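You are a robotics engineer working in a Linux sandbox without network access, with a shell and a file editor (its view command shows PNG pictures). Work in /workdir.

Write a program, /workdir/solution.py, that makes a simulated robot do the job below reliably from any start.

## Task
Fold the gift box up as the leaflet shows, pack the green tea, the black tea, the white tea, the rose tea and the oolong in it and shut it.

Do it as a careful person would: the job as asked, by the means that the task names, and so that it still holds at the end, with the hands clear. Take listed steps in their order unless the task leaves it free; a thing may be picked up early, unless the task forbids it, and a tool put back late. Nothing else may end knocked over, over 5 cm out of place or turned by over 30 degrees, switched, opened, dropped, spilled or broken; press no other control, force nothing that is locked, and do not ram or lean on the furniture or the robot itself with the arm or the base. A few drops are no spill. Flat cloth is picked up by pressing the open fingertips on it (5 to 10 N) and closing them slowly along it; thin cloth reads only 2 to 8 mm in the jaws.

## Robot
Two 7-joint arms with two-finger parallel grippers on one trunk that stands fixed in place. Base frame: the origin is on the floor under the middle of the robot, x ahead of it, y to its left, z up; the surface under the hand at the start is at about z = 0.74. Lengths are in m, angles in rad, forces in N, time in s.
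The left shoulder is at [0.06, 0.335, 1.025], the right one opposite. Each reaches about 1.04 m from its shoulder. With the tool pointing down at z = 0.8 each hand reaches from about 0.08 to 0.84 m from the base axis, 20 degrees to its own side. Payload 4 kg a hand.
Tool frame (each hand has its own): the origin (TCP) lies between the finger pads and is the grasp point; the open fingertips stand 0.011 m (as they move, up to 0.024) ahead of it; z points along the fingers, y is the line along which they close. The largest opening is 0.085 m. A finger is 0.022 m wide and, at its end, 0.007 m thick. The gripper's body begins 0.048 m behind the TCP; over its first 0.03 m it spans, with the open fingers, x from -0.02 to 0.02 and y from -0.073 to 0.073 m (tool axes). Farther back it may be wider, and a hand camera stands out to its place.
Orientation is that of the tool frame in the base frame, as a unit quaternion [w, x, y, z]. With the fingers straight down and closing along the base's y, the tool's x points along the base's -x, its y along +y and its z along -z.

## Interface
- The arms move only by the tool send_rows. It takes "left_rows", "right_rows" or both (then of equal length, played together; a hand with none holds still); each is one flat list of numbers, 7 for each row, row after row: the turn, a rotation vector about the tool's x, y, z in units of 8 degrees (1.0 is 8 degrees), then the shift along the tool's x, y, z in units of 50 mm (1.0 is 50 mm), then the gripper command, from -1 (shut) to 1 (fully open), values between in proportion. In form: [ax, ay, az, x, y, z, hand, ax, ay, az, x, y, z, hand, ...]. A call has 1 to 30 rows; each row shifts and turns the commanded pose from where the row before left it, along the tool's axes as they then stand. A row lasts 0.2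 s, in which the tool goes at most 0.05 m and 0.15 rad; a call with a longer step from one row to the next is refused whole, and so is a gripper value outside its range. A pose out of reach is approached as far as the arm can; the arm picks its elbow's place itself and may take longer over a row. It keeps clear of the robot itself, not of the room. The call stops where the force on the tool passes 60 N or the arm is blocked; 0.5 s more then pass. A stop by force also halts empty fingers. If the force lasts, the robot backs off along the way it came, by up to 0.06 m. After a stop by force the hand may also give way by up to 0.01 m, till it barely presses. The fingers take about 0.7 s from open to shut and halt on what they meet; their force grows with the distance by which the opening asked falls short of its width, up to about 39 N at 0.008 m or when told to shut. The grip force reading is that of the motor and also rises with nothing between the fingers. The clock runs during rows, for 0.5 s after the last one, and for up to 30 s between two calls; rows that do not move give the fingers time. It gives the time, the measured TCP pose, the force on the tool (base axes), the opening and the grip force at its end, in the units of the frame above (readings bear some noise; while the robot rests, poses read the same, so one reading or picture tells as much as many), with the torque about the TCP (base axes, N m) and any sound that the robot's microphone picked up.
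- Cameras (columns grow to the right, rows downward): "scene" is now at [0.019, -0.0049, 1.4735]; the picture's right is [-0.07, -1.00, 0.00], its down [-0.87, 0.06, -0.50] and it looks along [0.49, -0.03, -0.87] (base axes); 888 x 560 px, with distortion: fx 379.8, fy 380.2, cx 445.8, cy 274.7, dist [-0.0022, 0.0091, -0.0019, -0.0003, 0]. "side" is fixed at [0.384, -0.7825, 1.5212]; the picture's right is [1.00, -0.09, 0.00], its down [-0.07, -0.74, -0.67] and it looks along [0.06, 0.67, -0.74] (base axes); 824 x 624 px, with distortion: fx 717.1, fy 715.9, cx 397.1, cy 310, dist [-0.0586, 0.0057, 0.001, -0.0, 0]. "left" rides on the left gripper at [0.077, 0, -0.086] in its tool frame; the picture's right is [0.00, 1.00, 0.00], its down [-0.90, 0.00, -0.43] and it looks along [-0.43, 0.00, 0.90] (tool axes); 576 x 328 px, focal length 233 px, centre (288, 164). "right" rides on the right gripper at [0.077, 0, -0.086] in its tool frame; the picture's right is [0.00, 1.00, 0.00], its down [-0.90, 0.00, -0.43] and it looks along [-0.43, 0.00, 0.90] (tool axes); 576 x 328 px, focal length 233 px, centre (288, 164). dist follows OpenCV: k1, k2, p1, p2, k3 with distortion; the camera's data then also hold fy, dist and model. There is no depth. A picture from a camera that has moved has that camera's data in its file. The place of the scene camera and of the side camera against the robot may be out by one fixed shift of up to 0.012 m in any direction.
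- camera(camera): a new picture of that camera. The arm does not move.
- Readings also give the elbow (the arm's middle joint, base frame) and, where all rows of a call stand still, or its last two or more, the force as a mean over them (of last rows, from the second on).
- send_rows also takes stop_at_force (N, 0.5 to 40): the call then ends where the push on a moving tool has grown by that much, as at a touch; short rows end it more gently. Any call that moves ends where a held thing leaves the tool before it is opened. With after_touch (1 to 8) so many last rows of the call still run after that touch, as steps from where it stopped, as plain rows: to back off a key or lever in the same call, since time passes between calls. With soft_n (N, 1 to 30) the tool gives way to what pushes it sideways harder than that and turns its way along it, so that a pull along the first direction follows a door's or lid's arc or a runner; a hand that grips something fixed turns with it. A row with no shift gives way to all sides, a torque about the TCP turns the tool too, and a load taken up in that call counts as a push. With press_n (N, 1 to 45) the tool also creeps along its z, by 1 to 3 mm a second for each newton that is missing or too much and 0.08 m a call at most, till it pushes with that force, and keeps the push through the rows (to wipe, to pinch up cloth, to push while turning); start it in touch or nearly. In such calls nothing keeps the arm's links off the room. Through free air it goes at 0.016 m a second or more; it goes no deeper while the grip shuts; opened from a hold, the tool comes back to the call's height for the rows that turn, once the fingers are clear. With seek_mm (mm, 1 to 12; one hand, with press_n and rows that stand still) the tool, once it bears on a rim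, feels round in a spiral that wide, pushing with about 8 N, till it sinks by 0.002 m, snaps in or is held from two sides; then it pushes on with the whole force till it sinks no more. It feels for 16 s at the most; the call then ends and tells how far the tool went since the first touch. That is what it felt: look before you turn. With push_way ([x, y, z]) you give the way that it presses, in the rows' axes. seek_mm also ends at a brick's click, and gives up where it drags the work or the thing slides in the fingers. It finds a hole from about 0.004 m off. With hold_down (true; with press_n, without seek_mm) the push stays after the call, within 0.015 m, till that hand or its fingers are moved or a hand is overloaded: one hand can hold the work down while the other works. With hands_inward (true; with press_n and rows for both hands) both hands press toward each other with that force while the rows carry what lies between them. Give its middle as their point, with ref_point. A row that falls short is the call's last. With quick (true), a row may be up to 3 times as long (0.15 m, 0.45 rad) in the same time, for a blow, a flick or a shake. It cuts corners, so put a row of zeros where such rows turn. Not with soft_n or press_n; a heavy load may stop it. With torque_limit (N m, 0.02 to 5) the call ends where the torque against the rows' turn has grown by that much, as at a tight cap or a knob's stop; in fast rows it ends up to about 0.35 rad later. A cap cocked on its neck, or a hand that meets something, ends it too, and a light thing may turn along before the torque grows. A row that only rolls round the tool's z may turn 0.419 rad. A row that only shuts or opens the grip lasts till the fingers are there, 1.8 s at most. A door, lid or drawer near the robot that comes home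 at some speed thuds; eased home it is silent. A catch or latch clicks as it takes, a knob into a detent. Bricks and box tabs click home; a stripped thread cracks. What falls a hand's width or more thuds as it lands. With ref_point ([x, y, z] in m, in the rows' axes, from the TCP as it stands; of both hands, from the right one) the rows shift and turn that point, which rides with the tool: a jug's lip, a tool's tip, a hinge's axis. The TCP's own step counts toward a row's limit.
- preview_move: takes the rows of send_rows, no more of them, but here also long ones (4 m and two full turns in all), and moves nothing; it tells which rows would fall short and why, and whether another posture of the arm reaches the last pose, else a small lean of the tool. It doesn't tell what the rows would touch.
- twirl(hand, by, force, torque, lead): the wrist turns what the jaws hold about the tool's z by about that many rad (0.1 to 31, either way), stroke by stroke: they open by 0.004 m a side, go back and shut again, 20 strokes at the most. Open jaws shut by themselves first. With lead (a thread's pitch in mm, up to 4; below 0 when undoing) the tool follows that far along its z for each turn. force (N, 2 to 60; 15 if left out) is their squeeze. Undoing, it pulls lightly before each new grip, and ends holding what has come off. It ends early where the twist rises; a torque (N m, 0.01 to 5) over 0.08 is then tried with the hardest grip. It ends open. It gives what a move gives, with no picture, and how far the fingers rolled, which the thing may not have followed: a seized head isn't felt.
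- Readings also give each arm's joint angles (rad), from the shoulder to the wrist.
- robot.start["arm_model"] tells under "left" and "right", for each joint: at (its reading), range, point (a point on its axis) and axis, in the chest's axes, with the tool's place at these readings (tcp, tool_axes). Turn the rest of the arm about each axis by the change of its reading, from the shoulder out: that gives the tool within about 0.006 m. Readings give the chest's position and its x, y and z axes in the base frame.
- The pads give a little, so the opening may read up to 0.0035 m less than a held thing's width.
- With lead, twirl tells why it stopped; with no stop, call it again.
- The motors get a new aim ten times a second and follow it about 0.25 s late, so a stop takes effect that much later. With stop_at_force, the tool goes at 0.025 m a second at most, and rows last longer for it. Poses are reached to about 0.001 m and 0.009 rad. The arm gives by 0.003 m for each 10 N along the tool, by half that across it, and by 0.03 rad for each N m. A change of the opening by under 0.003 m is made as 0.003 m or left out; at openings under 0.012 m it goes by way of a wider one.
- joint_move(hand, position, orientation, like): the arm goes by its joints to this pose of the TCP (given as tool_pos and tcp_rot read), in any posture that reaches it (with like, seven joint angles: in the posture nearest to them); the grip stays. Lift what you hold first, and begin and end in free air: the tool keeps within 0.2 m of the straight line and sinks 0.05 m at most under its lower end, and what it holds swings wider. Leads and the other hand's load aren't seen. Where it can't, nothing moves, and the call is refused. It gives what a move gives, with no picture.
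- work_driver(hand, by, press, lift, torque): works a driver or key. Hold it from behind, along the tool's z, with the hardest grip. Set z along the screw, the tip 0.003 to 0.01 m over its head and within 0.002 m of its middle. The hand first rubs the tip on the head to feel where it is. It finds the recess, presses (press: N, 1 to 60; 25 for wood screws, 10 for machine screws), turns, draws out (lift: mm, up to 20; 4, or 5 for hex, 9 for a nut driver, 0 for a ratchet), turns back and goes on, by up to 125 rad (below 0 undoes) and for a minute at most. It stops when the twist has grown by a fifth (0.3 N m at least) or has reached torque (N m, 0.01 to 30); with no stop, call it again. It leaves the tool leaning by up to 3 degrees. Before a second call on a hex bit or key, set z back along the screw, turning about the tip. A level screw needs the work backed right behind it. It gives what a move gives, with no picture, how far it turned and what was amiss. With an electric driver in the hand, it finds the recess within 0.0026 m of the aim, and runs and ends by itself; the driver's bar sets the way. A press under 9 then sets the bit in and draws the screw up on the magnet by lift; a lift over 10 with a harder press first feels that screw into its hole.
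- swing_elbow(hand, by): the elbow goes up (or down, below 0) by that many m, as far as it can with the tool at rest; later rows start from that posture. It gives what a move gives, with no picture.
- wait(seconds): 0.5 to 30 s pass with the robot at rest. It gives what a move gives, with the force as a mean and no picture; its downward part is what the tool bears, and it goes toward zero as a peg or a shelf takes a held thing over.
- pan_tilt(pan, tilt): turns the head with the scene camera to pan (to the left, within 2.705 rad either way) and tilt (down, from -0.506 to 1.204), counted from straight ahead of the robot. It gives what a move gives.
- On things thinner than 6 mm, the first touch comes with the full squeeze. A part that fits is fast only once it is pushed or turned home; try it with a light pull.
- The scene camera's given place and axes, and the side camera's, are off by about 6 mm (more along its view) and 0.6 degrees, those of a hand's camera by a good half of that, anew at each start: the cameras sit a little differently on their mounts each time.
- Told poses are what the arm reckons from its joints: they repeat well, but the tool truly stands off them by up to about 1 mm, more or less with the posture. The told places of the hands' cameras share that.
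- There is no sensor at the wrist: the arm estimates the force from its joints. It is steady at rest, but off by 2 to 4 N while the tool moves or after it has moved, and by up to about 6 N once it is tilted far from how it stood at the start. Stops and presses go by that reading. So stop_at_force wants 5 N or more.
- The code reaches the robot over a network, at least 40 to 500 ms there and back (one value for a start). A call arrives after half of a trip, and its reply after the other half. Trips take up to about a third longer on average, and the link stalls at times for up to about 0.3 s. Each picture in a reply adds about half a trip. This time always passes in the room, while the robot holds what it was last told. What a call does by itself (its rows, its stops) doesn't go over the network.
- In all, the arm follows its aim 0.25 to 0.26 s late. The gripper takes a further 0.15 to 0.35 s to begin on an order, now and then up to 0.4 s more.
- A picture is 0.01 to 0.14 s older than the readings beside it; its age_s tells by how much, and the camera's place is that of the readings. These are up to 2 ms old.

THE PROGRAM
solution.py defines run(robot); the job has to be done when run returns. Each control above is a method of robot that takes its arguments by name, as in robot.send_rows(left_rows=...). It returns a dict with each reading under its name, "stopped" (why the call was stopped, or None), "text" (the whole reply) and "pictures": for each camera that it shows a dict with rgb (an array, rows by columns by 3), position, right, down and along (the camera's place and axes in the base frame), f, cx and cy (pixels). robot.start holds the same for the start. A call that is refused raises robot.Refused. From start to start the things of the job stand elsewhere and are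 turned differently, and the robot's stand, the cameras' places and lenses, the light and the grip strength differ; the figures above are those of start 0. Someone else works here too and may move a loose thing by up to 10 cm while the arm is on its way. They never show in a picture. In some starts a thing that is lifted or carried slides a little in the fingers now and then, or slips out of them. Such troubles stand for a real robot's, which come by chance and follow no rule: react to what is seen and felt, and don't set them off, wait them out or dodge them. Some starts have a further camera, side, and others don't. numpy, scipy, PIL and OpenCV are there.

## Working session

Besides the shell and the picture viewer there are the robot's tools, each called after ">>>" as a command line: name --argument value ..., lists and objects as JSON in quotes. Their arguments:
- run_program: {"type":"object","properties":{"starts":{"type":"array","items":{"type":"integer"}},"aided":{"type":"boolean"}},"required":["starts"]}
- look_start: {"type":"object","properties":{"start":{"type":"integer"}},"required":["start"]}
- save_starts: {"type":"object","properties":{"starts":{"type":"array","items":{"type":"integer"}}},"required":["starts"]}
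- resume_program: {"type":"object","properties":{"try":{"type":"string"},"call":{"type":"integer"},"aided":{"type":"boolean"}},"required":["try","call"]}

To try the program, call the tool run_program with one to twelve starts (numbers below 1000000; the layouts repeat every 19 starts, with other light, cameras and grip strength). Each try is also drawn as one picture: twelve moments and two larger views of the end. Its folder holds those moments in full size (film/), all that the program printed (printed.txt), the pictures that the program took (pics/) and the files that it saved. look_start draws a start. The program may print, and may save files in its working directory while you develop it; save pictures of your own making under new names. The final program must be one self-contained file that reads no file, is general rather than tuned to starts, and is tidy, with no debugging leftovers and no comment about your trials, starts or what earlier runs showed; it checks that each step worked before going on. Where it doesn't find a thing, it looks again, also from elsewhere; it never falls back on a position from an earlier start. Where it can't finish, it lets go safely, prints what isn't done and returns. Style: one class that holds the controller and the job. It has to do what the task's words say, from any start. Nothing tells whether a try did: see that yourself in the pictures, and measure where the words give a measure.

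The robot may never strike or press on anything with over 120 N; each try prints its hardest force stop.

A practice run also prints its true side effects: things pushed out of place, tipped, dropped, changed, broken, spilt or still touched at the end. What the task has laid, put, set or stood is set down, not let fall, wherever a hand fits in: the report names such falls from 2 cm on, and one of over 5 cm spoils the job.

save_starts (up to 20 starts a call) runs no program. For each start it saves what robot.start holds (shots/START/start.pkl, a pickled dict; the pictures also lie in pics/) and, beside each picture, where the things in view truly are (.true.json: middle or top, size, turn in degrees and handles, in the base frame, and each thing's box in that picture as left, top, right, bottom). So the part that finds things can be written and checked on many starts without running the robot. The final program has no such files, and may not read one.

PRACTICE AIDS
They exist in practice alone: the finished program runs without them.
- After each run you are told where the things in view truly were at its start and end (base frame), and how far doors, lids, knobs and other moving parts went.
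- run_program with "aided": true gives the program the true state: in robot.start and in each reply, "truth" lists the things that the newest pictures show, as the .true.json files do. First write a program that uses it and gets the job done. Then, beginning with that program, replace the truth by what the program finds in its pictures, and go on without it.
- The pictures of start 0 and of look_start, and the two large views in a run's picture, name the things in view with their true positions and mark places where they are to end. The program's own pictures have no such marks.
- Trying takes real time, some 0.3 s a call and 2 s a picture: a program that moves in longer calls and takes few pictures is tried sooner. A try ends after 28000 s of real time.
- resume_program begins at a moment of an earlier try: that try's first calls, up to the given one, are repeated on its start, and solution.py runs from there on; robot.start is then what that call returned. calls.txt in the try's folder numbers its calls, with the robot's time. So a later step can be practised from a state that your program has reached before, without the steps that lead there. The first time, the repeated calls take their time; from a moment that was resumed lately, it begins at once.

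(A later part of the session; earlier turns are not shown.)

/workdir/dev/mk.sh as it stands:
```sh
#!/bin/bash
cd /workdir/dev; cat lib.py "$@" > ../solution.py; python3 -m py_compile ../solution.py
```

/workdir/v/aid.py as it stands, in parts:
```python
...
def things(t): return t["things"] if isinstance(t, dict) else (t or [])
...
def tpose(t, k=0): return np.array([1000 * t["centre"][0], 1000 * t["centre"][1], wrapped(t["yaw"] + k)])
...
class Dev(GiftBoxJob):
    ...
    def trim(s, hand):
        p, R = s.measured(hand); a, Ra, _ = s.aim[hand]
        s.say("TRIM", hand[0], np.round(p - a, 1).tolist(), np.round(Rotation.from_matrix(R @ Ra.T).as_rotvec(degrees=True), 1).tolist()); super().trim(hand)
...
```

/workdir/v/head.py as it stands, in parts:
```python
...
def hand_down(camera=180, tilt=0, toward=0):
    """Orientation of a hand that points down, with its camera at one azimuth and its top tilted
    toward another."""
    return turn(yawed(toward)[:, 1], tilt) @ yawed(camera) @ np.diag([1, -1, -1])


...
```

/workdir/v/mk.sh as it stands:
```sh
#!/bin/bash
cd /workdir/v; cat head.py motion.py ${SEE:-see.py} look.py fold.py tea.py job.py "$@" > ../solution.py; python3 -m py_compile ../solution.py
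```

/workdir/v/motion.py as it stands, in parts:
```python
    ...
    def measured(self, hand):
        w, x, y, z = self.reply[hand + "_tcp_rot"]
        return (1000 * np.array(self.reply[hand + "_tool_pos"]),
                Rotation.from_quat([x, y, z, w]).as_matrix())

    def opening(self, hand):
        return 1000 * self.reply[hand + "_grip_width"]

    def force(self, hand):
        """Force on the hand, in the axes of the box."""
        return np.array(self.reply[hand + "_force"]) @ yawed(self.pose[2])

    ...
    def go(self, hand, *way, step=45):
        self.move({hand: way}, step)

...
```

View /tmp/m.png

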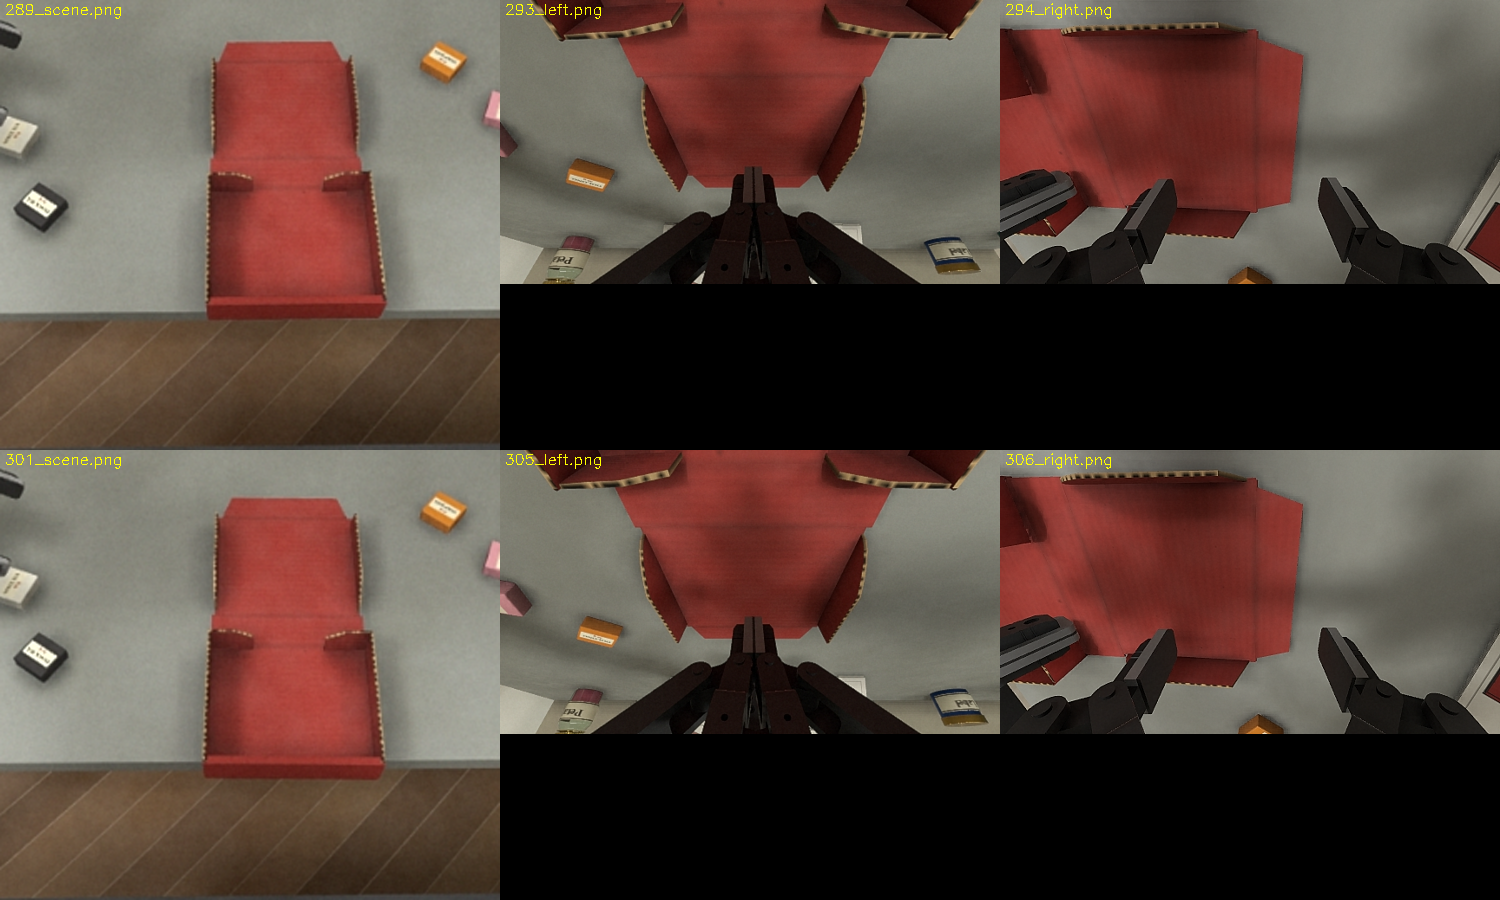

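```bash
cd /workdir && for f in runs/097_*/log.txt runs/089_*/log.txt; do echo $f; python3 - $f <<'EOF'
import re, sys
L = open(sys.argv[1]).read().split('\n')
out = []; grp = []
for l in L + ['']:
    m = re.match(r'\d+ \d+s hold_down \|(\w) (\[.*?\]) F(\[.*?\])', l)
    if m: grp.append(m)
    elif grp:
        print('  ', grp[0].group(1), grp[0].group(2), ' '.join(g.group(3) for g in grp), grp[-1].group(2)); grp = []
EOF
done
```

```text
runs/097_start10/log.txt
   l [-2,5,9] [-2,0,-2] [-5,8,30] [-3,8,37] [0,5,3]
   r [0,-5,8] [1,2,2] [-5,-6,40] [-1,-5,42] [0,-5,3]
   r [-1,-5,7] [0,1,2] [-3,-3,24] [-1,2,26] [0,-5,3]
   l [0,5,8] [-2,1,-2] [-6,7,17] [-2,2,19] [-3,2,22] [0,4,3]
   l [0,0,9] [1,0,-4] [-5,5,25] [3,-2,29] [5,2,33] [0,-1,4]
   l [-102,-1,8] [-1,1,-2] [-2,7,22] [-1,1,26] [-102,-1,3]
   l [15,0,8] [0,0,-4] [-4,7,18] [4,-2,21] [0,1,26] [15,0,4]
   l [212,25,8] [-2,0,-2] [-10,5,21] [-6,7,29] [-4,6,33] [-3,7,37] [213,24,3]
   r [212,-25,8] [2,-1,1] [-7,-4,27] [2,-5,33] [-1,-9,40] [2,-8,42] [213,-25,3]
   l [160,1,7] [0,-1,1] [-9,9,33] [-8,3,37] [-7,0,39] [-7,0,41] [161,0,7]
runs/097_start36/log.txt
   l [0,5,8] [1,-2,0] [-5,6,33] [-2,5,37] [0,8,42] [0,5,3]
   r [0,-5,8] [0,-1,1] [-6,-3,39] [-2,-9,44] [0,-5,3]
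   r [-1,-4,9] [0,2,2] [-5,-2,25] [-1,1,25] [-1,-5,3]
   l [0,5,8] [1,0,1] [-4,5,21] [-1,1,23] [0,1,25] [0,5,3]
   l [0,0,7] [1,-2,0] [-4,5,27] [4,-2,33] [5,-2,37] [0,-1,4]
   l [-102,0,8] [2,-1,1] [0,5,25] [1,0,30] [-102,0,4]
   l [14,0,8] [1,-2,-1] [-3,4,21] [3,-2,24] [3,-1,27] [15,0,4]
   l [211,25,8] [1,0,1] [-5,5,25] [-2,8,31] [-1,8,37] [1,7,39] [213,25,3]
   r [212,-25,8] [-3,2,2] [-8,-4,28] [-3,-3,35] [-4,-6,41] [213,-25,3]
   l [160,1,8] [0,-1,0] [-7,7,30] [-7,2,35] [-8,2,41] [161,0,7]
runs/097_start4/log.txt
   l [0,5,7] [1,-3,-1] [-6,5,29] [-2,4,36] [-1,6,40] [0,5,3]
   r [0,-5,7] [0,2,0] [-6,-3,36] [-2,-5,42] [1,-5,3]
   r [0,-5,8] [1,1,0] [-4,-2,23] [0,1,22] [0,2,25] [0,-5,3]
   l [0,4,7] [0,-1,-2] [-4,3,15] [-2,-1,20] [0,-2,21] [0,4,3]
   l [0,0,7] [1,-1,-2] [-4,5,23] [4,-1,30] [4,0,34] [0,0,3]
   l [-102,0,8] [3,0,-1] [-2,6,22] [2,0,26] [2,1,27] [-102,0,4]
   l [14,0,8] [1,-1,-2] [-3,5,18] [5,-2,21] [2,1,26] [15,0,3]
   l [212,25,8] [1,-2,-2] [-6,2,20] [-3,6,27] [-3,6,33] [1,4,35] [214,24,2]
   r [212,-25,8] [0,0,-1] [-6,-2,22] [-2,-6,29] [-2,-6,36] [1,-6,38] [212,-24,3]
   l [160,0,8] [-1,0,-1] [-8,7,28] [-10,4,35] [-9,2,36] [-7,0,37] [160,-1,6]
runs/097_start40/log.txt
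   l [-1,5,8] [1,0,1] [-4,6,32] [-3,9,42] [2,6,40] [-1,9,44] [0,5,2]
   r [0,-5,8] [0,0,-1] [-7,-6,34] [-2,-8,39] [1,-5,3]
   r [0,-5,7] [1,0,0] [-3,-4,20] [-2,-2,24] [0,-5,3]
   l [0,5,7] [2,-1,2] [-3,4,18] [1,0,21] [0,0,26] [1,5,2]
   l [-1,1,8] [2,-1,0] [-3,3,25] [6,-2,32] [6,-2,36] [0,0,3]
   l [-103,0,8] [0,-2,1] [-2,3,24] [-1,-1,28] [-102,0,3]
   l [15,0,8] [0,-1,2] [-4,2,21] [4,-1,27] [1,1,32] [15,0,3]
   l [212,25,8] [1,-1,1] [-6,3,20] [-3,4,27] [-4,7,34] [0,6,37] [213,24,2]
   r [213,-25,8] [2,1,-2] [-8,-3,22] [1,-3,29] [-1,-8,37] [2,-6,37] [212,-25,3]
   l [159,0,7] [-2,-2,2] [-11,6,32] [-9,2,36] [-11,1,40] [-10,0,43] [161,0,5]
runs/089_start15/log.txt
   l [-1,6,7] [1,0,1] [-6,7,34] [-1,9,41] [0,5,3]
   r [0,-4,9] [1,1,0] [-5,-6,36] [-1,-7,40] [1,-4,2]
   r [0,-4,9] [0,1,1] [-3,-1,18] [-1,0,25] [1,-4,2]
   l [0,5,8] [0,0,1] [-4,6,22] [1,-1,21] [0,1,26] [1,5,3]
   l [1,0,6] [0,0,0] [-6,8,28] [4,-1,33] [4,0,37] [1,0,4]
   l [-102,-1,6] [0,1,1] [-3,6,27] [0,0,29] [-102,-1,4]
   l [16,-1,6] [1,-1,0] [-5,4,22] [4,-1,27] [4,0,28] [16,-1,4]
   l [211,24,6] [0,0,1] [-8,6,26] [-3,7,32] [-3,8,38] [0,6,40] [212,24,3]
   r [213,-24,6] [1,2,1] [-6,-2,27] [1,-4,34] [-1,-5,40] [214,-24,3]
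   l [159,0,8] [0,0,1] [-8,9,32] [-7,4,38] [-6,0,39] [-7,1,41] [160,-1,6]
runs/089_start26/log.txt
   l [-1,6,10] [0,-1,0] [-7,6,27] [-4,8,37] [-2,5,39] [-1,8,43] [0,5,3]
   r [1,-5,7] [-1,-2,1] [-8,-9,38] [-3,-10,41] [2,-6,3]
   r [1,-5,7] [0,-2,2] [-5,-5,22] [-3,-3,25] [0,-1,24] [1,-6,3]
   l [1,5,9] [-2,-1,1] [-6,4,17] [-3,0,21] [-2,-1,24] [1,5,3]
   l [0,0,7] [-1,-1,1] [-8,5,28] [1,-2,32] [2,-1,36] [0,0,3]
   l [-101,-1,7] [-1,0,0] [-4,6,26] [-1,0,28] [-101,-1,4]
   l [15,0,7] [-2,-1,1] [-7,4,23] [2,-3,26] [0,1,29] [15,0,4]
   l [212,25,6] [-1,-1,0] [-8,4,22] [-5,6,30] [-3,6,35] [-2,7,38] [213,24,3]
   r [213,-25,8] [0,-4,1] [-9,-5,27] [0,-7,32] [-4,-11,39] [0,-10,41] [214,-25,3]
   l [160,0,7] [0,0,0] [-8,7,31] [-7,4,37] [-7,2,39] [-6,-1,40] [161,0,6]
```

```bash
cd /workdir && cat > solution.py <<'EOF'
def run(robot):
    r = robot.start
    print({k: r[k] for k in r if k.startswith(("left_", "right_tool", "right_force", "stopped"))})
    for c in ("scene", "right", "left", "side"):
        try: robot.camera(camera=c)
        except Exception as e: print(e)
EOF
```

```text
(no output)
```

>>> resume_program --try "098_start45" --call 260

```text
start 45: the program ran to its end; ended at 461 s after 4 calls; force stops 1, the hardest at 60 N; side effects: gb box lid is still touched; picture: runs/099_start45/film.png
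truly, at the start (base frame, m): gift box middle [0.453, 0.01, 0.741], turned -64.0 degrees; green tea middle [0.583, 0.365, 0.748], turned -164.0 degrees; gift box inside top [0.455, 0.011, 0.743], turned -64.0 degrees; black tea middle [0.432, 0.232, 0.748], turned 55.0 degrees; white tea middle [0.533, 0.25, 0.748], turned -22.0 degrees; rose tea middle [0.566, -0.332, 0.748], turned 157.0 degrees; oolong middle [0.658, -0.125, 0.748], turned -130.0 degrees; gift box right side middle [0.502, -0.092, 0.741], turned to 0.0 degrees (shut 90.0, open 0.0); gift box right front ear middle [0.407, -0.137, 0.741], turned to -0.0 degrees (shut 90.0, open 0.0); gift box right back ear middle [0.594, -0.047, 0.741], turned to 0.0 degrees (shut 90.0, open 0.0); gift box front wall middle [0.36, -0.035, 0.741], turned to -0.0 degrees (shut 90.0, open 0.0); gift box wall top middle [0.338, -0.045, 0.741], turned to -0.0 degrees (shut 90.0, open 0.0); gift box left back ear middle [0.496, 0.156, 0.741], turned to 0.0 degrees (shut 90.0, open 0.0); gift box left lid wing middle [0.592, 0.192, 0.741], turned to 0.0 degrees (shut 90.0, open 0.0); gift box inner wall middle [0.316, -0.056, 0.741], turned to -0.0 degrees (shut 90.0, open 0.0); gift box back wall middle [0.546, 0.055, 0.741], turned to -0.0 degrees (shut 90.0, open 0.0)
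truly, at the end (base frame, m): gift box middle [0.367, -0.054, 0.742], turned -91.0 degrees; green tea middle [0.583, 0.365, 0.748], turned -164.0 degrees; gift box inside top [0.368, -0.054, 0.743], turned -91.0 degrees; black tea middle [0.432, 0.232, 0.748], turned 55.0 degrees; white tea middle [0.531, 0.277, 0.748], turned -22.0 degrees; rose tea middle [0.566, -0.332, 0.748], turned 157.0 degrees; oolong middle [0.648, -0.267, 0.748], turned -130.0 degrees; gift box lid middle [0.568, -0.059, 0.741], turned to 0.1 degrees (shut 90.0, open 0.0); gift box back wall middle [0.47, -0.057, 0.742], turned to -0.1 degrees (shut 90.0, open 0.0); gift box lid flap middle [0.662, -0.061, 0.742], turned to 0.2 degrees (shut 90.0, open 0.0); gift box left lid wing middle [0.573, 0.029, 0.758], turned to 87.6 degrees (shut 90.0, open 0.0); gift box right lid wing middle [0.569, -0.146, 0.758], turned to 88.8 degrees (shut 90.0, open 0.0); gift box left back ear middle [0.446, 0.011, 0.763], turned to 91.7 degrees (shut 90.0, open 0.0); gift box right back ear middle [0.442, -0.123, 0.763], turned to 92.9 degrees (shut 90.0, open 0.0); gift box left side middle [0.369, 0.037, 0.763], turned to 89.1 degrees (shut 90.0, open 0.0); gift box right side middle [0.365, -0.146, 0.763], turned to 89.1 degrees (shut 90.0, open 0.0)
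truly, parts that move: gift box right side turns from 90 (shut) to 0 (open) degrees: 0 at the start, 0 to 152.8 on the way, 89.1 at the end; gift box right front ear turns from 90 (shut) to 0 (open) degrees: -0 at the start, -52.2 to 164.4 on the way, 89.5 at the end; gift box right back ear turns from 90 (shut) to 0 (open) degrees: 0 at the start, -52.2 to 164.4 on the way, 92.9 at the end; gift box front wall turns from 90 (shut) to 0 (open) degrees: -0 at the start, -0 to 90.6 on the way, 89.3 at the end; gift box wall top turns from 90 (shut) to 0 (open) degrees: -0 at the start, -0 to 96.2 on the way, 87.7 at the end; gift box left back ear turns from 90 (shut) to 0 (open) degrees: 0 at the start, -37.1 to 163.2 on the way, 91.7 at the end; gift box left lid wing turns from 90 (shut) to 0 (open) degrees: 0 at the start, 0 to 152.9 on the way, 87.6 at the end; gift box inner wall turns from 90 (shut) to 0 (open) degrees: -0 at the start, -0.2 to 108.6 on the way, 91.4 at the end
{'stopped': 'stopped in row 3 (left hand): the force on the tool passed its limit at 60 N (the readings are from after the stop); the commanded pose is now the measured one', 'left_tool_pos': [0.5279, -0.0543, 0.7691], 'left_tcp_rot': [0.218, -0.001, 0.976, -0.001], 'left_force': [0.5, 0.4, 2.9], 'left_ft_torque': [-0.06, 0.31, 0.04], 'left_grip_width': 0.0, 'left_grip_force': 30.7, 'left_joint angles': [0.703, 0.881, -0.237, 1.62, 1.035, 0.59, 1.443], 'left_elbow': [0.3101, 0.1252, 1.2941], 'right_tool_pos': [0.6554, -0.0541, 0.8246], 'right_force': [-0.9, 0.2, 1.4], 'stopped in row 3 (left hand)': 'the force on the tool passed its limit at 60 N (the readings are from after the stop); the commanded pose is now the measured one'}
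```

```bash
cd /workdir && cat > /tmp/probe.py <<'EOF'

def run(robot):
    j = Dev(robot)
    j.pose = np.array([377, -54, 0.0])
    j.aim["left"] = (*j.measured("left"), 0)
    p, R, _ = j.aim["left"]
    def rep(tag):
        q, Q = j.measured("left")
        b = [(t["centre"], t["yaw"]) for t in things(j.reply.get("truth")) if t["name"] == "gift box"]
        print(tag, np.round(q - p, 1), j.force("left"), j.opening("left"), b, j.reply["stopped"])
    rep("start")
    for dz in range(3, 28, 3):
        try: j.go("left", (p - (0, 0, dz), R, 0, 1))
        except RuntimeError: rep("stop"); break
        rep(dz)
EOF
v/mk.sh aid.py /tmp/probe.py
```

```text
(no output)
```

>>> resume_program --try "098_start45" --call 259 --aided true

```text
start 45: the program ran to its end; ended at 466 s after 9 calls; force stops 0; side effects: gb box lid is still touched; picture: runs/100_start45/film.png
truly, at the start (base frame, m): gift box middle [0.453, 0.01, 0.741], turned -64.0 degrees; green tea middle [0.583, 0.365, 0.748], turned -164.0 degrees; gift box inside top [0.455, 0.011, 0.743], turned -64.0 degrees; black tea middle [0.432, 0.232, 0.748], turned 55.0 degrees; white tea middle [0.533, 0.25, 0.748], turned -22.0 degrees; rose tea middle [0.566, -0.332, 0.748], turned 157.0 degrees; oolong middle [0.658, -0.125, 0.748], turned -130.0 degrees; gift box right side middle [0.502, -0.092, 0.741], turned to 0.0 degrees (shut 90.0, open 0.0); gift box right front ear middle [0.407, -0.137, 0.741], turned to -0.0 degrees (shut 90.0, open 0.0); gift box right back ear middle [0.594, -0.047, 0.741], turned to 0.0 degrees (shut 90.0, open 0.0); gift box front wall middle [0.36, -0.035, 0.741], turned to -0.0 degrees (shut 90.0, open 0.0); gift box wall top middle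 [0.338, -0.045, 0.741], turned to -0.0 degrees (shut 90.0, open 0.0); gift box left back ear middle [0.496, 0.156, 0.741], turned to 0.0 degrees (shut 90.0, open 0.0); gift box left lid wing middle [0.592, 0.192, 0.741], turned to 0.0 degrees (shut 90.0, open 0.0); gift box inner wall middle [0.316, -0.056, 0.741], turned to -0.0 degrees (shut 90.0, open 0.0); gift box back wall middle [0.546, 0.055, 0.741], turned to -0.0 degrees (shut 90.0, open 0.0)
truly, at the end (base frame, m): gift box middle [0.375, -0.055, 0.742], turned -90.0 degrees; green tea middle [0.583, 0.365, 0.748], turned -164.0 degrees; gift box inside top [0.377, -0.055, 0.743], turned -90.0 degrees; black tea middle [0.432, 0.232, 0.748], turned 55.0 degrees; white tea middle [0.531, 0.277, 0.748], turned -22.0 degrees; rose tea middle [0.566, -0.332, 0.748], turned 157.0 degrees; oolong middle [0.648, -0.267, 0.748], turned -130.0 degrees; gift box back wall middle [0.479, -0.055, 0.741], turned to -0.1 degrees (shut 90.0, open 0.0); gift box lid middle [0.577, -0.055, 0.741], turned to 0.1 degrees (shut 90.0, open 0.0); gift box lid flap middle [0.67, -0.055, 0.742], turned to 0.1 degrees (shut 90.0, open 0.0); gift box right back ear middle [0.452, -0.123, 0.763], turned to 93.0 degrees (shut 90.0, open 0.0); gift box right lid wing middle [0.58, -0.142, 0.758], turned to 88.8 degrees (shut 90.0, open 0.0); gift box left back ear middle [0.453, 0.012, 0.763], turned to 91.8 degrees (shut 90.0, open 0.0); gift box left lid wing middle [0.579, 0.033, 0.758], turned to 87.6 degrees (shut 90.0, open 0.0); gift box right side middle [0.375, -0.147, 0.763], turned to 89.1 degrees (shut 90.0, open 0.0); gift box left side middle [0.375, 0.037, 0.763], turned to 89.1 degrees (shut 90.0, open 0.0)
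truly, parts that move: gift box right side turns from 90 (shut) to 0 (open) degrees: 0 at the start, 0 to 152.8 on the way, 89.1 at the end; gift box right front ear turns from 90 (shut) to 0 (open) degrees: -0 at the start, -52.2 to 164.4 on the way, 89.5 at the end; gift box right back ear turns from 90 (shut) to 0 (open) degrees: 0 at the start, -52.2 to 164.4 on the way, 93 at the end; gift box front wall turns from 90 (shut) to 0 (open) degrees: -0 at the start, -0 to 90.6 on the way, 89.3 at the end; gift box wall top turns from 90 (shut) to 0 (open) degrees: -0 at the start, -0 to 96.2 on the way, 87.7 at the end; gift box left back ear turns from 90 (shut) to 0 (open) degrees: 0 at the start, -37.1 to 163.2 on the way, 91.8 at the end; gift box left lid wing turns from 90 (shut) to 0 (open) degrees: 0 at the start, 0 to 152.9 on the way, 87.6 at the end; gift box inner wall turns from 90 (shut) to 0 (open) degrees: -0 at the start, -0.2 to 108.6 on the way, 91.4 at the end
start [0. 0. 0.] [ 0.5 -0.5  1.8] 0.0 [([0.378, -0.055, 0.742], -90.0)] None
3 [ 0.   0.  -1.3] [-1.   0.8  4.4] 0.0 [([0.378, -0.055, 0.742], -90.0)] None
6 [-0.9 -2.6 -1.6] [-1.8 -0.1  7.7] 0.0 [([0.375, -0.055, 0.742], -90.0)] None
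9 [-0.9 -2.6 -1.7] [-3.1  1.  12.1] 0.0 [([0.375, -0.055, 0.742], -90.0)] None
12 [-0.9 -2.5 -1.8] [-4.6  2.3 17. ] 0.0 [([0.375, -0.055, 0.742], -90.0)] None
15 [-0.9 -2.5 -1.9] [-6.1  3.5 21.9] 0.0 [([0.375, -0.055, 0.742], -90.0)] None
18 [-1.  -2.6 -2. ] [-7.7  4.9 26.7] 0.0 [([0.375, -0.055, 0.742], -90.0)] None
21 [-1.  -2.6 -2. ] [-9.2  6.1 31.6] 0.0 [([0.375, -0.055, 0.742], -90.0)] None
24 [-1.  -2.6 -2.1] [-10.7   7.4  36.3] 0.0 [([0.375, -0.055, 0.742], -90.0)] None
27 [-1.  -2.6 -2.1] [-12.3   8.8  41.2] 0.0 [([0.375, -0.055, 0.742], -90.0)] None
```

```bash
cd /workdir && cat > /tmp/probe.py <<'EOF'

def run(robot):
    j = Dev(robot)
    j.pose = np.array([378, -55, 0.0])
    j.aim["left"] = (*j.measured("left"), 0)
    lean = hand_down(180, 25, 180)
    rng = np.random.default_rng(1)
    def box():
        return [tpose(t, 90) for t in things(j.reply.get("truth")) if t["name"] == "gift box"][0]
    res = {k: [] for k in "abc"}
    for n in range(105):
        kind = "abc"[n % 3]
        u, v, dz = 160 + rng.uniform(-2, 2), rng.uniform(-2, 2), rng.uniform(-1, 1)
        def at(z, rows=1): return j.at((u, v, z + dz), lean, rows=rows)
        try:
            j.go("left", at(16, 2), at(10 if kind == "c" else 8, 1), at(10 if kind == "c" else 8), step=25)
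            j.pose = box(); before = box()
            j.go("left", *{"a": [at(-13.2, 3)], "b": [at(3, 3), at(-13.2, 3)], "c": [at(-13.2, 8)]}[kind])
            stop = 0
        except RuntimeError:
            stop = 1
        res[kind].append((round(float(dist(box()[:2], before[:2])), 1), stop))
        j.go("left", j.at((u, v, 16), lean, rows=2)); j.trim("left")
    for k, r in res.items():
        print(k, len(r), "jolts", [x for x in r if x[0] > 1.5 or x[1]])
EOF
v/mk.sh aid.py /tmp/probe.py
```

```text
(no output)
```

>>> resume_program --try "098_start45" --call 259 --aided true

```text
start 45: the program ran to its end; ended at 912 s after 315 calls; force stops 0; side effects: none; picture: runs/101_start45/film.png
truly, at the start (base frame, m): gift box middle [0.453, 0.01, 0.741], turned -64.0 degrees; green tea middle [0.583, 0.365, 0.748], turned -164.0 degrees; gift box inside top [0.455, 0.011, 0.743], turned -64.0 degrees; black tea middle [0.432, 0.232, 0.748], turned 55.0 degrees; white tea middle [0.533, 0.25, 0.748], turned -22.0 degrees; rose tea middle [0.566, -0.332, 0.748], turned 157.0 degrees; oolong middle [0.658, -0.125, 0.748], turned -130.0 degrees; gift box right side middle [0.502, -0.092, 0.741], turned to 0.0 degrees (shut 90.0, open 0.0); gift box right front ear middle [0.407, -0.137, 0.741], turned to -0.0 degrees (shut 90.0, open 0.0); gift box right back ear middle [0.594, -0.047, 0.741], turned to 0.0 degrees (shut 90.0, open 0.0); gift box front wall middle [0.36, -0.035, 0.741], turned to -0.0 degrees (shut 90.0, open 0.0); gift box wall top middle [0.338, -0.045, 0.741], turned to -0.0 degrees (shut 90.0, open 0.0); gift box left back ear middle [0.496, 0.156, 0.741], turned to 0.0 degrees (shut 90.0, open 0.0);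 gift box left lid wing middle [0.592, 0.192, 0.741], turned to 0.0 degrees (shut 90.0, open 0.0); gift box inner wall middle [0.316, -0.056, 0.741], turned to -0.0 degrees (shut 90.0, open 0.0); gift box back wall middle [0.546, 0.055, 0.741], turned to -0.0 degrees (shut 90.0, open 0.0)
truly, at the end (base frame, m): gift box middle [0.529, -0.209, 0.742], turned -92.0 degrees; green tea middle [0.583, 0.365, 0.748], turned -164.0 degrees; gift box inside top [0.531, -0.209, 0.743], turned -92.0 degrees; black tea middle [0.432, 0.232, 0.748], turned 55.0 degrees; white tea middle [0.531, 0.277, 0.748], turned -22.0 degrees; rose tea middle [0.566, -0.333, 0.748], turned 158.0 degrees; oolong middle [0.657, -0.332, 0.748], turned -158.0 degrees; gift box back wall middle [0.632, -0.212, 0.742], turned to -0.0 degrees (shut 90.0, open 0.0); gift box lid middle [0.73, -0.216, 0.741], turned to 0.0 degrees (shut 90.0, open 0.0); gift box left back ear middle [0.609, -0.144, 0.763], turned to 91.7 degrees (shut 90.0, open 0.0); gift box right back ear middle [0.604, -0.279, 0.763], turned to 92.9 degrees (shut 90.0, open 0.0); gift box left lid wing middle [0.736, -0.128, 0.758], turned to 87.5 degrees (shut 90.0, open 0.0); gift box right lid wing middle [0.73, -0.303, 0.758], turned to 88.8 degrees (shut 90.0, open 0.0); gift box lid flap middle [0.824, -0.219, 0.742], turned to 0.1 degrees (shut 90.0, open 0.0); gift box left side middle [0.532, -0.117, 0.763], turned to 89.0 degrees (shut 90.0, open 0.0); gift box right side middle [0.526, -0.3, 0.763], turned to 89.0 degrees (shut 90.0, open 0.0)
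truly, parts that move: gift box right side turns from 90 (shut) to 0 (open) degrees: 0 at the start, 0 to 89.1 on the way, 89 at the end; gift box right front ear turns from 90 (shut) to 0 (open) degrees: -0 at the start, -0 to -0 on the way, -0 at the end; gift box right back ear turns from 90 (shut) to 0 (open) degrees: 0 at the start, 0 to 93 on the way, 92.9 at the end; gift box front wall turns from 90 (shut) to 0 (open) degrees: -0 at the start, -0 to -0 on the way, -0 at the end; gift box wall top turns from 90 (shut) to 0 (open) degrees: -0 at the start, -0 to -0 on the way, -0 at the end; gift box left back ear turns from 90 (shut) to 0 (open) degrees: 0 at the start, 0 to 91.8 on the way, 91.7 at the end; gift box left lid wing turns from 90 (shut) to 0 (open) degrees: 0 at the start, 0 to 87.6 on the way, 87.5 at the end; gift box inner wall turns from 90 (shut) to 0 (open) degrees: -0 at the start, -0 to -0 on the way, -0 at the end
a 35 jolts [(2.2, 0), (2.2, 0), (3.6, 0), (2.8, 0), (3.6, 0), (2.8, 0), (2.8, 0), (4.5, 0), (2.8, 0), (4.2, 0), (5.7, 0), (3.6, 0), (4.2, 0), (3.6, 0), (5.0, 0), (4.5, 0), (5.0, 0), (6.4, 0), (6.4, 0), (5.0, 0), (5.0, 0), (3.6, 0)]
b 35 jolts [(2.2, 0), (2.2, 0), (2.2, 0), (2.8, 0), (2.8, 0), (2.8, 0), (2.8, 0), (3.6, 0), (3.6, 0), (2.8, 0), (4.2, 0), (2.8, 0), (4.2, 0), (5.0, 0), (4.2, 0), (3.6, 0), (5.7, 0), (5.0, 0), (4.2, 0), (4.2, 0), (3.6, 0), (3.6, 0)]
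c 35 jolts [(2.2, 0), (2.2, 0), (2.8, 0), (2.8, 0), (2.2, 0), (2.8, 0), (2.8, 0), (2.8, 0), (3.6, 0), (3.6, 0), (2.8, 0), (5.7, 0), (2.8, 0), (2.8, 0), (3.6, 0), (4.2, 0), (3.6, 0), (5.0, 0), (5.7, 0), (5.7, 0), (4.5, 0), (4.5, 0), (2.8, 0), (4.2, 0)]
```

```bash
cd /workdir && v/mk.sh && cmp solution.py v/sol_098.py && echo same
```

```text
same
```

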